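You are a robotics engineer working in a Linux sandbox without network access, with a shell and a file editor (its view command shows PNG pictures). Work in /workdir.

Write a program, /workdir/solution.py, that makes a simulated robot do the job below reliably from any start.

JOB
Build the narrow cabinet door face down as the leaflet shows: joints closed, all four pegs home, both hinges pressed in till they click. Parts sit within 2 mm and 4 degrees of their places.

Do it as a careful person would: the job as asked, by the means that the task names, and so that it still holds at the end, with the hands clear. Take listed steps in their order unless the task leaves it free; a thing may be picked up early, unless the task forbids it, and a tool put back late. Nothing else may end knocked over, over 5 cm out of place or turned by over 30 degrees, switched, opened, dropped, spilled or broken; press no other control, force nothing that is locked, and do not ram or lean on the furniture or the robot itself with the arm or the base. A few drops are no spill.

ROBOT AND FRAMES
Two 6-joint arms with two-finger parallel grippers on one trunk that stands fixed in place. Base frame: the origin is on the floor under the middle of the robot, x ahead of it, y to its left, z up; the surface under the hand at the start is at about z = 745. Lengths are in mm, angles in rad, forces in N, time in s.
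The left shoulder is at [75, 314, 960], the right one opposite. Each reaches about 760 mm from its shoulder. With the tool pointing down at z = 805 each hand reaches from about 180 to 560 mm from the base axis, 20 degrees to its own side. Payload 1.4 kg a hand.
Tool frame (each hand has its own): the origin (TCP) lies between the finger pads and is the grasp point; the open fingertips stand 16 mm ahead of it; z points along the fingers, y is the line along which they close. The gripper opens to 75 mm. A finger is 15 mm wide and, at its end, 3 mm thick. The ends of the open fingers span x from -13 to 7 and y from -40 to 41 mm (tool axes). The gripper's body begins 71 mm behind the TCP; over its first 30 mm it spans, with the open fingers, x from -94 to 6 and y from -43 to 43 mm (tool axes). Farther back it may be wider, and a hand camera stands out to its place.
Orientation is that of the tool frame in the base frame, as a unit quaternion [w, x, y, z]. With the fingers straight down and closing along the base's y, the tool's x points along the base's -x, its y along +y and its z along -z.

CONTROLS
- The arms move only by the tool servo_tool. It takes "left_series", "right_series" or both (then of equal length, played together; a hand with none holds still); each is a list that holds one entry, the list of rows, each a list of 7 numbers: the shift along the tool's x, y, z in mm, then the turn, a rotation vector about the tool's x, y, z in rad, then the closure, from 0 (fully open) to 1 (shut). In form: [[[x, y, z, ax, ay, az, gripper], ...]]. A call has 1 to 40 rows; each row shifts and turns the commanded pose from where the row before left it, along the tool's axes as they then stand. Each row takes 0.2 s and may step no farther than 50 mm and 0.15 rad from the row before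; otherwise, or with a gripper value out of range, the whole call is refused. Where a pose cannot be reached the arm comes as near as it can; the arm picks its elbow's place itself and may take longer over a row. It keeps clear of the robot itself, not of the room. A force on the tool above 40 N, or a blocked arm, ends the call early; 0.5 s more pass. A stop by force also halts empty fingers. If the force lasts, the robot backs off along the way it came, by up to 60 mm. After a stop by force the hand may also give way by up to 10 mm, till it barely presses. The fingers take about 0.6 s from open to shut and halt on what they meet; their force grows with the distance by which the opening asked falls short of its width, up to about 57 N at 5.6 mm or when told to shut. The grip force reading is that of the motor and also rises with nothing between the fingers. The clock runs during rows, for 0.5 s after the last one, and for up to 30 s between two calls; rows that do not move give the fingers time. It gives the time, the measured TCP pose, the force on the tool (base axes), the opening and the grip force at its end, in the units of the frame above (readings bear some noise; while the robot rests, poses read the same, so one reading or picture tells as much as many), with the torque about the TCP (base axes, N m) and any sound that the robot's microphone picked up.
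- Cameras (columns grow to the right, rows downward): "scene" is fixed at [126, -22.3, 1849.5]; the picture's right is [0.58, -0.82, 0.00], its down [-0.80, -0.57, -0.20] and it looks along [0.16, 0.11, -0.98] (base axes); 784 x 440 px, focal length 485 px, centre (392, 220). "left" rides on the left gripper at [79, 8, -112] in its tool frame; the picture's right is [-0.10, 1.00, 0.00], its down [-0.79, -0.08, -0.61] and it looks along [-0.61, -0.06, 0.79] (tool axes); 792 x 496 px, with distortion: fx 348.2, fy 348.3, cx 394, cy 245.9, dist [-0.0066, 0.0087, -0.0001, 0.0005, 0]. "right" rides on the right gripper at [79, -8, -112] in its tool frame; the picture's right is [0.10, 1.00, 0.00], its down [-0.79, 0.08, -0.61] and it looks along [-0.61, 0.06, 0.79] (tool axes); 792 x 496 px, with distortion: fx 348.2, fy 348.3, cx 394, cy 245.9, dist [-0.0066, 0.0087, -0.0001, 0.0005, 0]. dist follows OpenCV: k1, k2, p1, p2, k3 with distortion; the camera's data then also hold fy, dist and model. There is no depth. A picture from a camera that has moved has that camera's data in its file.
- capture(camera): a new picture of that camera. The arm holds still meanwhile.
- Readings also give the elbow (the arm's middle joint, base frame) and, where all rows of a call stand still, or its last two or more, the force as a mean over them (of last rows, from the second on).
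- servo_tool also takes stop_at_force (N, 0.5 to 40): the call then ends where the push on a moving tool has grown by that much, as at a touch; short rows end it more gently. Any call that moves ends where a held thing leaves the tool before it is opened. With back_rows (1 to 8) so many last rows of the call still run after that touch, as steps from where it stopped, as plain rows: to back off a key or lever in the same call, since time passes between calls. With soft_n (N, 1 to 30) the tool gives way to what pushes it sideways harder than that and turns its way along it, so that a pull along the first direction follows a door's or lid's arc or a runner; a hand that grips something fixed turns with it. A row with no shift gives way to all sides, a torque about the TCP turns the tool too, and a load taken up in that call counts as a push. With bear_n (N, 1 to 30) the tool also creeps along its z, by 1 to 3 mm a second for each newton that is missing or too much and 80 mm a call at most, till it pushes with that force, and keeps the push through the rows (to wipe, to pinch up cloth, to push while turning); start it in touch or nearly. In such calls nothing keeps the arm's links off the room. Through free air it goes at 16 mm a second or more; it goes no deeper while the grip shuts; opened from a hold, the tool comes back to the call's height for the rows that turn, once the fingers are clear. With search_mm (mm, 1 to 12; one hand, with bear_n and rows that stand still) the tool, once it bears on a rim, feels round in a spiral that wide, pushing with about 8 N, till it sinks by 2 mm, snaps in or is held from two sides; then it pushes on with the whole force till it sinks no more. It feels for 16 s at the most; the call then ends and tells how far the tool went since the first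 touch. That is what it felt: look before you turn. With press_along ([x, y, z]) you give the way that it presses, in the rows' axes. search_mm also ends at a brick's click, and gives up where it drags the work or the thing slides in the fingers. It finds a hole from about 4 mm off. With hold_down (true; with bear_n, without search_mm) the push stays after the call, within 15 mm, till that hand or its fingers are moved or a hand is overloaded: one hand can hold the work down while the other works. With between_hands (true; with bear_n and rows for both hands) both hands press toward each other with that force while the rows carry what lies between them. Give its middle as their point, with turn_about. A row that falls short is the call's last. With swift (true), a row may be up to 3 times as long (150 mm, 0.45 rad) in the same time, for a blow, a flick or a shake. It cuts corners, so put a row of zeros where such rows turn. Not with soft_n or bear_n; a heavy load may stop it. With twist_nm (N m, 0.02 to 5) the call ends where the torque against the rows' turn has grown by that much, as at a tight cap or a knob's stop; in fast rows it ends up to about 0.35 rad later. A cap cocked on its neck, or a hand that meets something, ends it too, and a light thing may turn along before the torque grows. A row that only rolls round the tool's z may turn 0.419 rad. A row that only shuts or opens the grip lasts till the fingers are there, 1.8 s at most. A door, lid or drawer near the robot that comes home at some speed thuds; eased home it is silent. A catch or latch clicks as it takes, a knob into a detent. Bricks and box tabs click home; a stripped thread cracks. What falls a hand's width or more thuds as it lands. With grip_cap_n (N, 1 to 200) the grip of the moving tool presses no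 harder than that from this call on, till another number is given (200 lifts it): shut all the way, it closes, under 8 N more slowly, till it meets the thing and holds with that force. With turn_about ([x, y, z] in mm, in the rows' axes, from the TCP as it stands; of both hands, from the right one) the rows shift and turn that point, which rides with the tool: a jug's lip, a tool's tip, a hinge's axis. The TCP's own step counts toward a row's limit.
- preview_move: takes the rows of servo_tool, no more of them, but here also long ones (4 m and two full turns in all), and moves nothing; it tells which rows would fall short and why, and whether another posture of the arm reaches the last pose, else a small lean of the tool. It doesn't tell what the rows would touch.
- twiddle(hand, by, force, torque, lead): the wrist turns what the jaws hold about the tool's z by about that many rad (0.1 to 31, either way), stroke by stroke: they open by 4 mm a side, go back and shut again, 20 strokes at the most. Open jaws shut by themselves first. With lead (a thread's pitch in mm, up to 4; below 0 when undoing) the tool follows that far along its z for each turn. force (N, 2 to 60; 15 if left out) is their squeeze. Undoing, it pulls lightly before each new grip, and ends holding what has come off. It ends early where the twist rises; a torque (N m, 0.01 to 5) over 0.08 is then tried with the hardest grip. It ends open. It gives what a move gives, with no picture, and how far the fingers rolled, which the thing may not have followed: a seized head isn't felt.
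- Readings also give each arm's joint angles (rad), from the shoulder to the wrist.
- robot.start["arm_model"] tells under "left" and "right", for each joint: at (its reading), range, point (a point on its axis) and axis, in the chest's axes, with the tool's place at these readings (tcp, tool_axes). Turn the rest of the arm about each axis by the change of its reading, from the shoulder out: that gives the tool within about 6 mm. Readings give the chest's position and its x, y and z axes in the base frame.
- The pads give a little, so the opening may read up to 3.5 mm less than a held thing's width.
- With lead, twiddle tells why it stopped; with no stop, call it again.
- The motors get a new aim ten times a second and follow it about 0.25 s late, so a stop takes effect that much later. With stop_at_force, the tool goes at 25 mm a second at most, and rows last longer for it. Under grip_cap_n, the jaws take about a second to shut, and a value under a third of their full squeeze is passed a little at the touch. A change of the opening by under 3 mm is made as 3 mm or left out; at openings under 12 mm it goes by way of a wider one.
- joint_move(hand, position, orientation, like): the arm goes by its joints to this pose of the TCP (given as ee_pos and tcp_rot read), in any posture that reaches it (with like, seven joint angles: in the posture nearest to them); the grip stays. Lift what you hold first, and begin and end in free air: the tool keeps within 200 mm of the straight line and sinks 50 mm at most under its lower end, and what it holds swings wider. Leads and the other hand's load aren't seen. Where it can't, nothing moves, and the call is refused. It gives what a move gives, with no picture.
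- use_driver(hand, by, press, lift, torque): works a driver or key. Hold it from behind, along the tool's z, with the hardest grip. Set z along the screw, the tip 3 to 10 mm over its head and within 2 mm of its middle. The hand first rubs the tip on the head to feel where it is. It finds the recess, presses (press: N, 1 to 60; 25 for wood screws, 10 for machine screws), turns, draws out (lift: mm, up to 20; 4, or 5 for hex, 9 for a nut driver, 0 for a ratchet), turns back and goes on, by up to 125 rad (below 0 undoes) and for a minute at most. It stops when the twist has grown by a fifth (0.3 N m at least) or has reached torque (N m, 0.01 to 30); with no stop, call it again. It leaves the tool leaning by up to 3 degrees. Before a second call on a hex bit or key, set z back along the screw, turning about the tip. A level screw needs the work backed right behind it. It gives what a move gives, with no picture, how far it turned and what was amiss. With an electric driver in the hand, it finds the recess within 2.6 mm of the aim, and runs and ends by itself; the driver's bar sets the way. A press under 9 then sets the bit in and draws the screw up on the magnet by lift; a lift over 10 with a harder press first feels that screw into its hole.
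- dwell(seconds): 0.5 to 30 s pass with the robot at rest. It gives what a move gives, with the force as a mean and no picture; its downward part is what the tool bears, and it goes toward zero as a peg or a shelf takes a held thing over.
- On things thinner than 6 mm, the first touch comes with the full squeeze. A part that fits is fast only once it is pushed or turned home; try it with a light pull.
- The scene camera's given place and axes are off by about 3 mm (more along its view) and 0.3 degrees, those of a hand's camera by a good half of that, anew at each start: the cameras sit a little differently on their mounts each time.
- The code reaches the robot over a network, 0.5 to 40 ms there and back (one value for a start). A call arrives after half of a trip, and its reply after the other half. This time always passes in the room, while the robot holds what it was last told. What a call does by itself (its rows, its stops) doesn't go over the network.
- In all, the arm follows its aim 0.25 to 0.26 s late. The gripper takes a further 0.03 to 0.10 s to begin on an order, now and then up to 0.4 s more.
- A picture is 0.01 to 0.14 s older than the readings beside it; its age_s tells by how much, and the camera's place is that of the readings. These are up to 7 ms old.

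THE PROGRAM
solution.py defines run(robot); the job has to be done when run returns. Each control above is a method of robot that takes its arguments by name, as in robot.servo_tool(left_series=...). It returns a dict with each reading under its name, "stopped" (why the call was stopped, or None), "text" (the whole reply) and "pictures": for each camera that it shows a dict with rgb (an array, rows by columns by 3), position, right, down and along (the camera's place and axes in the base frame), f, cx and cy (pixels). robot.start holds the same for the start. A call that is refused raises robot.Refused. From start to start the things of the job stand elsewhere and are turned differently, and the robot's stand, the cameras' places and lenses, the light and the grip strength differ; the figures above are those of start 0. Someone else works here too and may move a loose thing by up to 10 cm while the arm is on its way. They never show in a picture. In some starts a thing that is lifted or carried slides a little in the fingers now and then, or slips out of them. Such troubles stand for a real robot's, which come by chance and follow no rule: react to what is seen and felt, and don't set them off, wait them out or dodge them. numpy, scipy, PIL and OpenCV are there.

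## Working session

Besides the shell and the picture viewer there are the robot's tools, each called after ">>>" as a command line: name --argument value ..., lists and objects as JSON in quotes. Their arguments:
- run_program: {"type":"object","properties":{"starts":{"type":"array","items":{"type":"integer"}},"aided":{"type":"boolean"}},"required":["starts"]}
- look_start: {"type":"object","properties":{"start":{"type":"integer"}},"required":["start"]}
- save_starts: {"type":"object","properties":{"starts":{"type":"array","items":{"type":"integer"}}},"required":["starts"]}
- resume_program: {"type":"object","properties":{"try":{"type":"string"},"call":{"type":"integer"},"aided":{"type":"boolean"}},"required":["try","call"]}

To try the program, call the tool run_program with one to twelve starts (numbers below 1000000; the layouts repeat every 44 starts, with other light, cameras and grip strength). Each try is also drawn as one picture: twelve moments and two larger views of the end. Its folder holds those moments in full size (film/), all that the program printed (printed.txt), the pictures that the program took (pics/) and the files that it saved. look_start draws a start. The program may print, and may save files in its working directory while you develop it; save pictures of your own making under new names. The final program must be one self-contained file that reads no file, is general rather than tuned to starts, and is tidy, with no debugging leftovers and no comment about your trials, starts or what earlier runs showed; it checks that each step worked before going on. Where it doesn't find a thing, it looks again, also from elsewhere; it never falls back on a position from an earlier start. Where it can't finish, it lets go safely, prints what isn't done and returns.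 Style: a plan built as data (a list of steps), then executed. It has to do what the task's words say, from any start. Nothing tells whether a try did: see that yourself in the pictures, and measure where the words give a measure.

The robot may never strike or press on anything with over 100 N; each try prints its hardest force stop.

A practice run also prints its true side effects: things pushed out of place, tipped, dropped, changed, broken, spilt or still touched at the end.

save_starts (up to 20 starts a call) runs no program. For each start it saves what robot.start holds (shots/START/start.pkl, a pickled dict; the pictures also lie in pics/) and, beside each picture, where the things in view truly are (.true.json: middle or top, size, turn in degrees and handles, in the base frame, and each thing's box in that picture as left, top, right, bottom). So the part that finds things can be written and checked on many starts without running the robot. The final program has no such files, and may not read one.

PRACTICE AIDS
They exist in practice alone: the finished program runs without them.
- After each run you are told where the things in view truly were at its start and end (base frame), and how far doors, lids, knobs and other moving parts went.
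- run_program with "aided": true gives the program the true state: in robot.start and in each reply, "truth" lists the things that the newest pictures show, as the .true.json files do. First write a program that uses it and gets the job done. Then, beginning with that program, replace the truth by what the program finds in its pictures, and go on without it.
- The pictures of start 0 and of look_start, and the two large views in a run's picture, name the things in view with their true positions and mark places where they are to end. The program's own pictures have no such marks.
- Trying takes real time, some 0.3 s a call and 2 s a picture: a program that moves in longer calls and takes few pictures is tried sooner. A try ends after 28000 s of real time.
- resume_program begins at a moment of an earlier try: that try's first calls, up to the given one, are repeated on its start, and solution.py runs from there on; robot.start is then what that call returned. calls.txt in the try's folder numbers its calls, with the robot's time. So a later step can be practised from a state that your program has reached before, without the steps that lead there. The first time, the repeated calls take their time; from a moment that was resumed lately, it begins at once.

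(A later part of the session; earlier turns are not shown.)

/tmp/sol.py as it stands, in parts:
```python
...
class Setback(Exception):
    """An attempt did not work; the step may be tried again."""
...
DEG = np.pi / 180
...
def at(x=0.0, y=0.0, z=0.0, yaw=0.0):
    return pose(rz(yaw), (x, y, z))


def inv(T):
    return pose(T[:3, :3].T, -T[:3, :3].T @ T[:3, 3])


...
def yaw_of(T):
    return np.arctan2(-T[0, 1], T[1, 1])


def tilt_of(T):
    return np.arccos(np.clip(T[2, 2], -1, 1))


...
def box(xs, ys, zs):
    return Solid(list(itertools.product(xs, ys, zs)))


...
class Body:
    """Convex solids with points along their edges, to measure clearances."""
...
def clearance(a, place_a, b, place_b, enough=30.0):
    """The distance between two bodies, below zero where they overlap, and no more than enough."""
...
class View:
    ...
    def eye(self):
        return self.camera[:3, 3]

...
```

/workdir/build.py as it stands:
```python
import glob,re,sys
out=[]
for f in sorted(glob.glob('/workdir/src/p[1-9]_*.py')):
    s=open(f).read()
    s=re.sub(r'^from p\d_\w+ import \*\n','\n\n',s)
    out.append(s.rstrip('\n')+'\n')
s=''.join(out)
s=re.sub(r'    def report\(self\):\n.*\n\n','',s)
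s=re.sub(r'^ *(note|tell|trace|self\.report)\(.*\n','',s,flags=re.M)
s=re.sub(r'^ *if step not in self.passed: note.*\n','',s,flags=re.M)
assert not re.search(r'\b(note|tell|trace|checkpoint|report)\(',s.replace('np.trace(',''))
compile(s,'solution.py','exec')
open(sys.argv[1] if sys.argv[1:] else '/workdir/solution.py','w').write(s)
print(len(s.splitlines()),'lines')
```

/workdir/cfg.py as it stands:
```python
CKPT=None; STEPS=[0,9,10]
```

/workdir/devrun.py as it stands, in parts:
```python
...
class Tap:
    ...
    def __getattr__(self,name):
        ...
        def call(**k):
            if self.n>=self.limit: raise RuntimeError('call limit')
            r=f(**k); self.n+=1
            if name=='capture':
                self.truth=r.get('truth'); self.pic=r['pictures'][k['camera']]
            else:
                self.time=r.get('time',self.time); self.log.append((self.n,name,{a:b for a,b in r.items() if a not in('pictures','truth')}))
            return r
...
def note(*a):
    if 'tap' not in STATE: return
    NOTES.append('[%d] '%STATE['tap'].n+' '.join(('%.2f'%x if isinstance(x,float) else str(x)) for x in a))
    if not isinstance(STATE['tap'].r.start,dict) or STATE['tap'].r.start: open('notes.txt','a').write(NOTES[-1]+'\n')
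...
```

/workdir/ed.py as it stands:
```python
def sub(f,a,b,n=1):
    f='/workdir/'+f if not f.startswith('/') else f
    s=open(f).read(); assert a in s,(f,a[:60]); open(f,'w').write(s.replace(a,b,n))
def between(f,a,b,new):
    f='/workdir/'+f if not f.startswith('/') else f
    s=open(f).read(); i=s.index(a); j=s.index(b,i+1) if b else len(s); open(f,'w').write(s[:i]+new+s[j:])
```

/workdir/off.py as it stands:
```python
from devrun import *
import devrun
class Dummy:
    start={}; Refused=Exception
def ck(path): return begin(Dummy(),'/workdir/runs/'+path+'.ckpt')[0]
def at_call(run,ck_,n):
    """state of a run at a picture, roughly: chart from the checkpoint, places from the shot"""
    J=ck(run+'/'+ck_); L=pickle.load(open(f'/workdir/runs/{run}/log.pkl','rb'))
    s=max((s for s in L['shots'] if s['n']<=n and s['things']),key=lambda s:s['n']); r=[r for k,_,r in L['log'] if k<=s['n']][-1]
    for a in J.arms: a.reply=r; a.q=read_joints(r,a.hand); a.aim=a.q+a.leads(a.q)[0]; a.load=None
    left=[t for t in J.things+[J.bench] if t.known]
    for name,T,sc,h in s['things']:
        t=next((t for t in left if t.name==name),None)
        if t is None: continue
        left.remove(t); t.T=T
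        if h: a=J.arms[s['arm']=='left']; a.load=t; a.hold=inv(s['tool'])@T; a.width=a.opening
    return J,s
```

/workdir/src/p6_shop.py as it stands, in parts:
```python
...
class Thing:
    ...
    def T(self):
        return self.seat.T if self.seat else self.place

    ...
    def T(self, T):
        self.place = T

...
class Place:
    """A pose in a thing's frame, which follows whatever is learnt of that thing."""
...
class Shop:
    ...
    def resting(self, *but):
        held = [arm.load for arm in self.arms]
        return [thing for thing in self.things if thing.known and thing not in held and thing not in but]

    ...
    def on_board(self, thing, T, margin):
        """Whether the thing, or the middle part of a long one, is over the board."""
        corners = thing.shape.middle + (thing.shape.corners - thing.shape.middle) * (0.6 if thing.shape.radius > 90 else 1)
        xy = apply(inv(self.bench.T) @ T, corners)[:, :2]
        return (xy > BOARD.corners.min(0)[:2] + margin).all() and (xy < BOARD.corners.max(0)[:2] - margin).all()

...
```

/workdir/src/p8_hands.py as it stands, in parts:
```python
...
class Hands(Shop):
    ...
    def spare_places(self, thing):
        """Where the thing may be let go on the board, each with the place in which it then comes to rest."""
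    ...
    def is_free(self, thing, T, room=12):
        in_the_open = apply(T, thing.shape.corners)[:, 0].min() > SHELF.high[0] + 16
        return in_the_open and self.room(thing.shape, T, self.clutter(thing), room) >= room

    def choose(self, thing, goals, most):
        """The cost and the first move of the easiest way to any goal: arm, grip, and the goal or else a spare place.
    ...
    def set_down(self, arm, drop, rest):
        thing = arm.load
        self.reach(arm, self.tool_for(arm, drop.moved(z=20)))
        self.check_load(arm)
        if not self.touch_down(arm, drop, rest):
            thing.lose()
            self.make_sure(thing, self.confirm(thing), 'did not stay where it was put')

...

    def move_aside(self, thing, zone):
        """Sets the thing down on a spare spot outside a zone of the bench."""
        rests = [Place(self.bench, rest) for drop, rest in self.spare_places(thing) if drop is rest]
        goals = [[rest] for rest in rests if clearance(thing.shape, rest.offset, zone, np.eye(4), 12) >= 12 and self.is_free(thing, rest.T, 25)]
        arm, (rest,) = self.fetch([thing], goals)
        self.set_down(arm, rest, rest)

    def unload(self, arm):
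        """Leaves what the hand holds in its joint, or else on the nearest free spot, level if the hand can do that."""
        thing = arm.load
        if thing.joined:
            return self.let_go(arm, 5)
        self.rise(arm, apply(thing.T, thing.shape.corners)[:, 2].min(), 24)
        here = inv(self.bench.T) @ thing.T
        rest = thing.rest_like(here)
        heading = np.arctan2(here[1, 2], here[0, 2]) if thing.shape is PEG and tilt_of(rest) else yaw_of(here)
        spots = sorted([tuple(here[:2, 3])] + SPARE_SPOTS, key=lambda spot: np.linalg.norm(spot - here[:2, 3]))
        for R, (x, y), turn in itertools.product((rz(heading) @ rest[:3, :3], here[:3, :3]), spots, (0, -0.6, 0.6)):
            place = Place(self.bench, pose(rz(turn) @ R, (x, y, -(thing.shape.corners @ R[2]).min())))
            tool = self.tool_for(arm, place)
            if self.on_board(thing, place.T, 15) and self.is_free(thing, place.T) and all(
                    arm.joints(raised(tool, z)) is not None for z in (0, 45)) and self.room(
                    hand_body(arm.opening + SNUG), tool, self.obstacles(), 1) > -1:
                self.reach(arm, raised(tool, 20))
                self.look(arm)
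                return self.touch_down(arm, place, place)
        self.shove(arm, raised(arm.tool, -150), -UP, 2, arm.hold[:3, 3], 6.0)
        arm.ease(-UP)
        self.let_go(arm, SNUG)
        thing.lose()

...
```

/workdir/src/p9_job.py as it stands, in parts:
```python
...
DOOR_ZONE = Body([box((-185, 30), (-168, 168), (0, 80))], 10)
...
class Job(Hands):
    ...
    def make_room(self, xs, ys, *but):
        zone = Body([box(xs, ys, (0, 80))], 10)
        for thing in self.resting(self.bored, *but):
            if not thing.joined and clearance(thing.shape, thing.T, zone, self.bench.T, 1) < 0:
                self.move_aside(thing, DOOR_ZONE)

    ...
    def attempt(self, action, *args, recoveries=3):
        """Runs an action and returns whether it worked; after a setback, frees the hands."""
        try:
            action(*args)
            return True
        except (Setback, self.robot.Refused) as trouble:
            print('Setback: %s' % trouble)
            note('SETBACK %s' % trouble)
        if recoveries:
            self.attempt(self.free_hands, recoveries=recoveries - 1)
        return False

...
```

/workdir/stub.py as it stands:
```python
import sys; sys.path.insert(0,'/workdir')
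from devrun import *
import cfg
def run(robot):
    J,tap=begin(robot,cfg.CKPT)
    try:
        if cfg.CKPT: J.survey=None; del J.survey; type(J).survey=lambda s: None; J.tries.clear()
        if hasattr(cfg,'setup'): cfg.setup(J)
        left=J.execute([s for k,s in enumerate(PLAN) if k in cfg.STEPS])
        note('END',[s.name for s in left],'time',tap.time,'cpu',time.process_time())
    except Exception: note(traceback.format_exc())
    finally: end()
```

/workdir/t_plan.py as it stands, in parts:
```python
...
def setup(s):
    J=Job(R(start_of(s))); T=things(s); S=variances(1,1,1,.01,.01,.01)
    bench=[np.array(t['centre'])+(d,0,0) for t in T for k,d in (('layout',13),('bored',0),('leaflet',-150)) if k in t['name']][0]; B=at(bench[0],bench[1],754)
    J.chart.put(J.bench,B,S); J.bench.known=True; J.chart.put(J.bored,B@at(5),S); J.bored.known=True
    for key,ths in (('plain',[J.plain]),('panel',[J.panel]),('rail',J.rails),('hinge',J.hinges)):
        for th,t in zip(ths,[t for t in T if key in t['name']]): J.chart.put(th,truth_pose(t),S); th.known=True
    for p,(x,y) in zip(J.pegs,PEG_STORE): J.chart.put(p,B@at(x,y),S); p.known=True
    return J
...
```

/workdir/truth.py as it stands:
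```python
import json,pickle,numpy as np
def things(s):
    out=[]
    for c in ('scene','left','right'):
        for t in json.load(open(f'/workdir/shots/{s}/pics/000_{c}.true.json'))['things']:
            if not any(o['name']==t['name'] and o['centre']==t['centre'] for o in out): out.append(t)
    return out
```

>>> run_program --starts '[90,96,99]'

```text
start 90: the program ran to its end; ended at 1526 s after 926 calls; force stops 0; side effects: none; picture: runs/039_start90/film.png
truly, at the start (base frame, mm): bored stile middle [561.0, 115.0, 763.0], turned -90.0 degrees; plain stile middle [537.0, 482.0, 763.0], turned -1.0 degrees; door rail middle [338.0, -67.0, 763.0], turned 176.0 degrees; door rail middle [372.0, -221.0, 763.0], turned 90.0 degrees; raised door panel middle [517.0, -170.0, 760.0], turned -90.0 degrees; walnut peg middle [511.0, 395.0, 772.0], turned -90.0 degrees; walnut peg middle [511.0, 350.0, 772.0], turned -90.0 degrees; walnut peg middle [561.0, 395.0, 772.0], turned -90.0 degrees; walnut peg middle [561.0, 350.0, 772.0], turned -90.0 degrees; press-in hinge middle [333.0, 387.0, 766.0], turned 88.0 degrees; press-in hinge middle [414.0, 385.0, 766.0], turned 40.0 degrees; door layout board middle [549.0, 115.0, 756.0], turned -90.0 degrees
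truly, at the end (base frame, mm): bored stile middle [562.0, 113.0, 763.0], turned -89.0 degrees; plain stile middle [461.0, 111.0, 763.0], turned 91.0 degrees; door rail middle [509.0, 236.0, 763.0], turned -89.0 degrees; door rail middle [513.0, -12.0, 763.0], turned 91.0 degrees; raised door panel middle [512.0, 112.0, 760.0], turned -89.0 degrees; walnut peg middle [548.0, 237.0, 775.0], turned -145.0 degrees; walnut peg middle [475.0, -13.0, 775.0], turned -146.0 degrees; walnut peg middle [551.0, -12.0, 775.0], turned -169.0 degrees; walnut peg middle [471.0, 235.0, 775.0], turned -75.0 degrees; press-in hinge middle [564.0, 175.0, 798.0], turned -89.0 degrees; press-in hinge middle [565.0, 51.0, 798.0], turned -89.0 degrees; folded orange t-shirt middle [454.0, -481.0, 774.0], turned -89.0 degrees; folded orange t-shirt middle [462.0, -478.0, 754.0], turned -91.0 degrees; door layout board middle [549.0, 115.0, 756.0], turned -90.0 degrees
Setback: the left arm was stopped: stopped in row 26 (left hand): the held thing left the tool; the commanded pose is now the measured one
Setback: the left hand has met something
Setback: the left hand has met something
Setback: the left hand has met something
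Setback: the left hand has met something
Setback: the hinge is not where it was
Setback: the left arm was stopped: stopped in row 4 (left hand): the held thing left the tool; the commanded pose is now the measured one
Setback: the hinge does not click
The door is built.

start 96: the program crashed; ended at 119 s after 38 calls; force stops 0; side effects: none; picture: runs/039_start96/film.png
truly, at the start (base frame, mm): bored stile middle [551.0, 96.0, 763.0], turned -90.0 degrees; plain stile middle [421.0, 383.0, 763.0], turned 94.0 degrees; door rail middle [313.0, -61.0, 763.0], turned 147.0 degrees; door rail middle [355.0, -193.0, 763.0], turned 138.0 degrees; raised door panel middle [505.0, -189.0, 760.0], turned -90.0 degrees; walnut peg middle [501.0, 376.0, 772.0], turned -90.0 degrees; walnut peg middle [501.0, 331.0, 772.0], turned -90.0 degrees; walnut peg middle [551.0, 376.0, 772.0], turned -90.0 degrees; walnut peg middle [551.0, 331.0, 772.0], turned -90.0 degrees; press-in hinge middle [622.0, 390.0, 766.0], turned 137.0 degrees; press-in hinge middle [305.0, 384.0, 766.0], turned 118.0 degrees; door layout board middle [538.0, 96.0, 756.0], turned -90.0 degrees
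truly, at the end (base frame, mm): bored stile middle [551.0, 96.0, 763.0], turned -90.0 degrees; plain stile middle [421.0, 383.0, 763.0], turned 94.0 degrees; door rail middle [313.0, -61.0, 763.0], turned 147.0 degrees; door rail middle [355.0, -193.0, 763.0], turned 138.0 degrees; raised door panel middle [505.0, -189.0, 760.0], turned -90.0 degrees; walnut peg middle [501.0, 376.0, 772.0], turned -90.0 degrees; walnut peg middle [501.0, 331.0, 772.0], turned -90.0 degrees; walnut peg middle [551.0, 376.0, 772.0], turned -90.0 degrees; walnut peg middle [551.0, 331.0, 772.0], turned -90.0 degrees; press-in hinge middle [622.0, 390.0, 766.0], turned 137.0 degrees; press-in hinge middle [305.0, 384.0, 766.0], turned 118.0 degrees; folded orange t-shirt middle [454.0, -481.0, 774.0], turned -89.0 degrees; folded orange t-shirt middle [462.0, -478.0, 754.0], turned -91.0 degrees; door layout board middle [538.0, 96.0, 756.0], turned -90.0 degrees
Traceback (most recent call last):
  File "solution.py", line 2302, in run
    left = Job(robot).execute(PLAN)
  File "solution.py", line 2279, in execute
    self.attempt(self.advance, plan)
    ~~~~~~~~~~~~^^^^^^^^^^^^^^^^^^^^
  File "solution.py", line 2249, in attempt
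    action(*args)
    ~~~~~~^^^^^^^
  File "solution.py", line 2271, in advance
    step.do(self, *step.args)
    ~~~~~~~^^^^^^^^^^^^^^^^^^
  File "solution.py", line 1991, in fit_rail
    self.make_room((-145, -26), (80 * side, 168 * side), rail)
    ~~~~~~~~~~~~~~^^^^^^^^^^^^^^^^^^^^^^^^^^^^^^^^^^^^^^^^^^^^
  File "solution.py", line 1950, in make_room
    self.move_aside(thing, DOOR_ZONE)
    ~~~~~~~~~~~~~~~^^^^^^^^^^^^^^^^^^
  File "solution.py", line 1734, in move_aside
    arm, (rest,) = self.fetch([thing], goals)
                   ~~~~~~~~~~^^^^^^^^^^^^^^^^
  File "solution.py", line 1719, in fetch
    ways = [(*self.choose(thing, goals, 0 if thing.joined else 3), thing) for thing in things]
              ~~~~~~~~~~~^^^^^^^^^^^^^^^^^^^^^^^^^^^^^^^^^^^^^^^^
  File "solution.py", line 1562, in choose
    goal += np.tile([0 if thing.shape.bright else 3 * grip.slant ** 6 + 8 * max(0, 0.45 - grip.slant) for grip in thing.grips], 2)
ValueError: operands could not be broadcast together with shapes (0,) (180,) (0,)

start 99: the program ran to its end; ended at 1251 s after 710 calls; force stops 0; side effects: none; picture: runs/039_start99/film.png
truly, at the start (base frame, mm): bored stile middle [455.0, 61.0, 763.0], turned -91.0 degrees; plain stile middle [354.0, 427.0, 763.0], turned -1.0 degrees; door rail middle [234.0, -155.0, 763.0], turned -51.0 degrees; door rail middle [254.0, -25.0, 763.0], turned -89.0 degrees; raised door panel middle [407.0, -224.0, 760.0], turned -91.0 degrees; walnut peg middle [408.0, 341.0, 772.0], turned -91.0 degrees; walnut peg middle [408.0, 296.0, 772.0], turned -91.0 degrees; walnut peg middle [458.0, 341.0, 772.0], turned -91.0 degrees; walnut peg middle [458.0, 296.0, 772.0], turned -91.0 degrees; press-in hinge middle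 [253.0, 345.0, 766.0], turned -40.0 degrees; press-in hinge middle [342.0, 338.0, 766.0], turned -164.0 degrees; door layout board middle [443.0, 61.0, 756.0], turned -91.0 degrees; cabinet door leaflet middle [606.0, 59.0, 887.0], turned -91.0 degrees
truly, at the end (base frame, mm): bored stile middle [460.0, 59.0, 763.0], turned -91.0 degrees; plain stile middle [360.0, 60.0, 763.0], turned 90.0 degrees; door rail middle [409.0, -65.0, 763.0], turned 89.0 degrees; door rail middle [411.0, 183.0, 763.0], turned -91.0 degrees; raised door panel middle [410.0, 60.0, 760.0], turned -90.0 degrees; walnut peg middle [373.0, 184.0, 775.0], turned -31.0 degrees; walnut peg middle [450.0, 183.0, 775.0], turned -75.0 degrees; walnut peg middle [371.0, -64.0, 775.0], turned 179.0 degrees; walnut peg middle [447.0, -65.0, 775.0], turned -75.0 degrees; press-in hinge middle [463.0, -3.0, 798.0], turned -90.0 degrees; press-in hinge middle [464.0, 121.0, 798.0], turned -91.0 degrees; folded orange t-shirt middle [354.0, -531.0, 774.0], turned -89.0 degrees; folded orange t-shirt middle [362.0, -528.0, 754.0], turned -91.0 degrees; door layout board middle [443.0, 61.0, 756.0], turned -91.0 degrees
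Setback: the hinge did not stay where it was put
The door is built.
```

```bash
cd /workdir; cat > t_room.py <<'EOF'
from t_plan import *
for s in range(44):
    J=setup(s); out=[]
    for name,xs,ys,but in (('L',(-145,-26),(80,168),J.rails),('R',(-145,-26),(-168,-80),J.rails),('P',(-162,-26),(-112,112),J.rails+[J.panel]),('S',(-182,-74),(-160,160),J.rails+[J.panel,J.plain])):
        zone=Body([box(xs,ys,(0,80))],10)
        for t in J.resting(J.bored,*but):
            c=clearance(t.shape,t.T,zone,J.bench.T,1)
            if c<0: T=inv(J.bench.T)@t.T; out.append('%s:%s %s y%d by %d'%(name,t.name,T[:2,3].round(),yaw_of(T)/DEG,-c))
    if out or not all(t.known for t in J.things): print(s,out,[t.name for t in J.things if not t.known])
EOF
python3 t_room.py
```

```text
8 ['L:plain stile [-130.  287.] y-176 by 19'] []
43 [] ['rail']
```

View /workdir/shots/8/pics/000_scene.png

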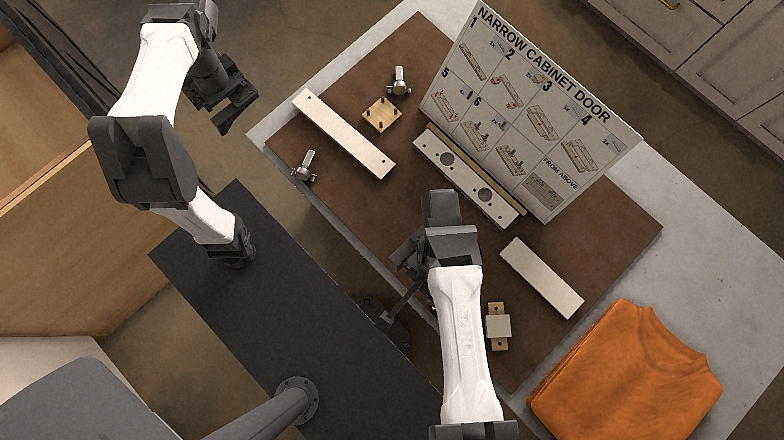

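```bash
cd /workdir; python3 - <<'EOF'
from ed import sub,between
between('src/p8_hands.py',"    def move_aside(","    def unload(",'''    def move_aside(self, thing, zones):
        """Sets the thing down on a spare spot or near where it lies, outside the first of some zones that allows it."""
        here = inv(self.bench.T) @ thing.T
        shifts = itertools.product(range(-120, 121, 20), repeat=2)
        rests = [at(*here[:2, 3] + shift, 0, yaw_of(here)) @ thing.rests[tilt_of(here) > 1 and not thing.shape.bright][0] for shift in shifts]
        rests = [T for T in rests if self.on_board(thing, self.bench.T @ T, 4)]
        rests += [rest for drop, rest in self.spare_places(thing) if drop is rest]
        for zone, room in itertools.product(zones, (25, 10)):
            goals = [[Place(self.bench, T)] for T in rests
                     if clearance(thing.shape, T, zone, np.eye(4), 12) >= 12 and self.is_free(thing, self.bench.T @ T, room)]
            if goals and self.choose(thing, goals, 1)[0] < 40:
                arm, (rest,) = self.fetch([thing], goals)
                return self.set_down(arm, rest, rest)
        raise Setback('there is no room to put the %s aside' % thing.name)

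''')
sub('src/p8_hands.py',"thing.rests[tilt_of(here) > 1 and not thing.shape.bright][0]","thing.rests[-int(tilt_of(here) > 1)][0]")
sub('src/p9_job.py',"self.move_aside(thing, DOOR_ZONE)","self.move_aside(thing, (DOOR_ZONE, zone))")
sub('src/p9_job.py',"""        except (Setback, self.robot.Refused) as trouble:
            print('Setback: %s' % trouble)
            note('SETBACK %s' % trouble)
""","""        except Exception as trouble:
            print('Setback: %s' % trouble)
            note('SETBACK %s' % trouble, '' if isinstance(trouble, Setback) else 'CRASH ' + __import__('traceback').format_exc())
""")
sub('devrun.py',"raise RuntimeError('call limit')","raise SystemExit('call limit')")
sub('stub.py',"except Exception:","except BaseException:")
EOF
python3 - <<'EOF'
from t_plan import *
J=setup(8)
class Stop(Exception): pass
def fetch(things,goals):
    c,a,g,tg,fin=J.choose(things[0],goals,3); print(len(goals),c,a.hand,fin,tg[0].offset[:3,3],yaw_of(tg[0].offset)/DEG); raise Stop
J.fetch=fetch
t=time.time()
try: J.make_room((-145,-26),(80,168))
except Stop: print(time.time()-t)
EOF
grep -n -i "stop" runs/039_start90/calls.txt | head; ls runs/039_start90/pics | wc -l; head -c 600 runs/039_start90/calls.txt
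```

```text
8 0.32704347818629065 left True [-130.  300.    0.] 150.0
0.9167449474334717
422
1 3.4 s servo_tool
2 4.1 s joint_move
3 6.7 s servo_tool
4 6.7 s capture
5 11.1 s servo_tool
6 11.1 s capture
7 16.2 s servo_tool
8 16.2 s capture
9 20.9 s servo_tool
10 21.0 s capture
11 26.1 s servo_tool
12 26.1 s capture
13 29.0 s servo_tool
14 29.0 s capture
15 33.0 s servo_tool
16 33.1 s capture
17 37.7 s servo_tool
18 38.4 s joint_move
19 41.7 s servo_tool
20 41.7 s capture
21 46.1 s servo_tool
22 46.1 s capture
23 51.4 s servo_tool
24 51.4 s capture
25 56.1 s servo_tool
26 56.1 s capture
27 61.5 s servo_tool
28 61.5 s capture
29 64.7 s servo_tool
30 64.7 s capture
31 68.6 s servo_tool
3
```

View /workdir/runs/039_start90/film.png

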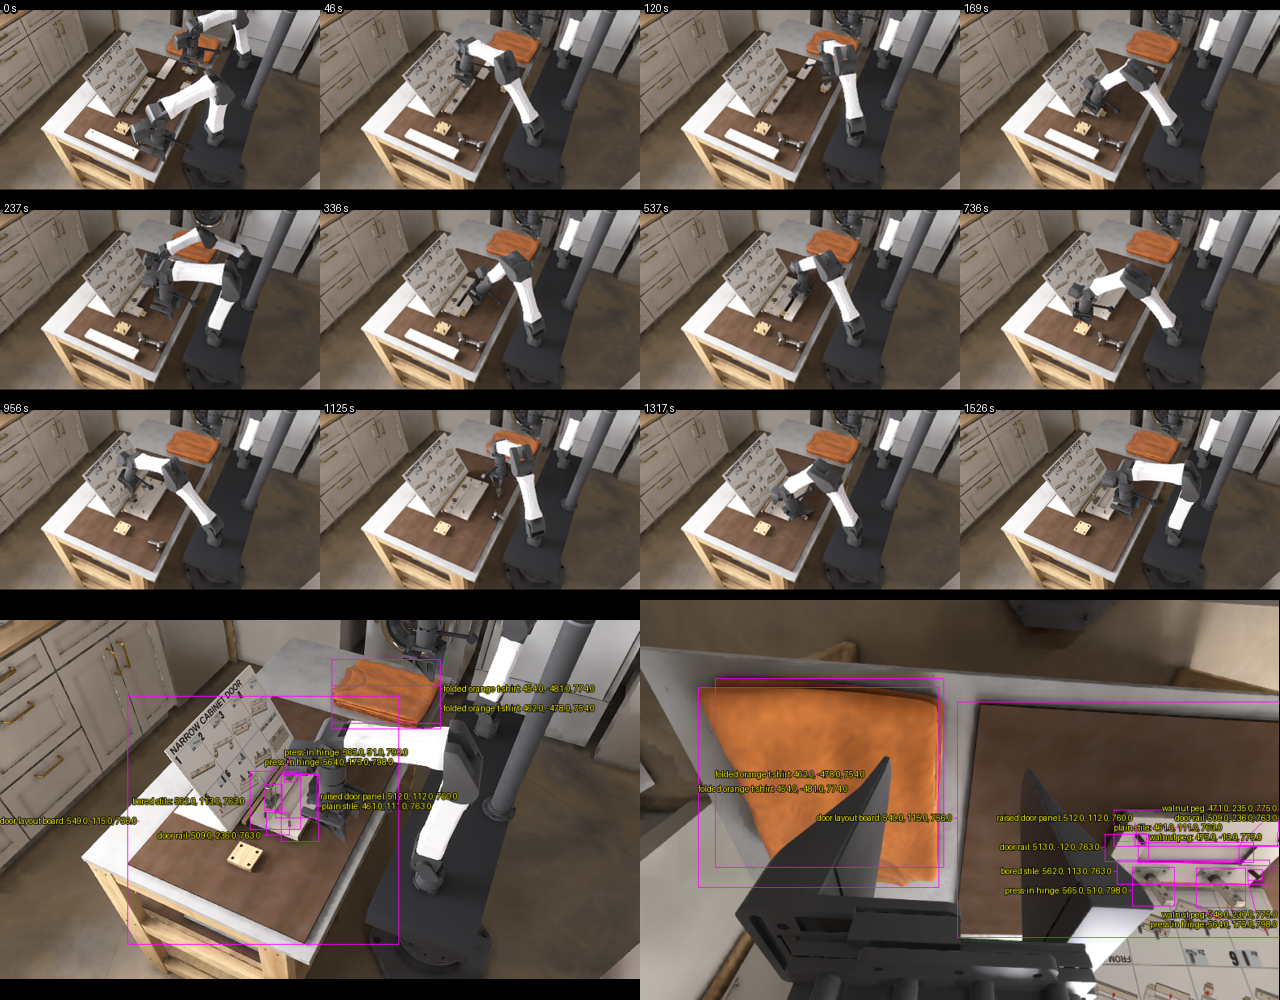

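```bash
cd /workdir; echo "CKPT=None; STEPS=range(12)" > cfg.py; cp stub.py solution.py; python3 build.py /tmp/sol.py; cp -r src old/src_040; df -h /workdir | tail -1; du -sh runs
```

```text
2311 lines
/dev/vda        252G  7.6G   74G  10% /
5.8G	runs
```

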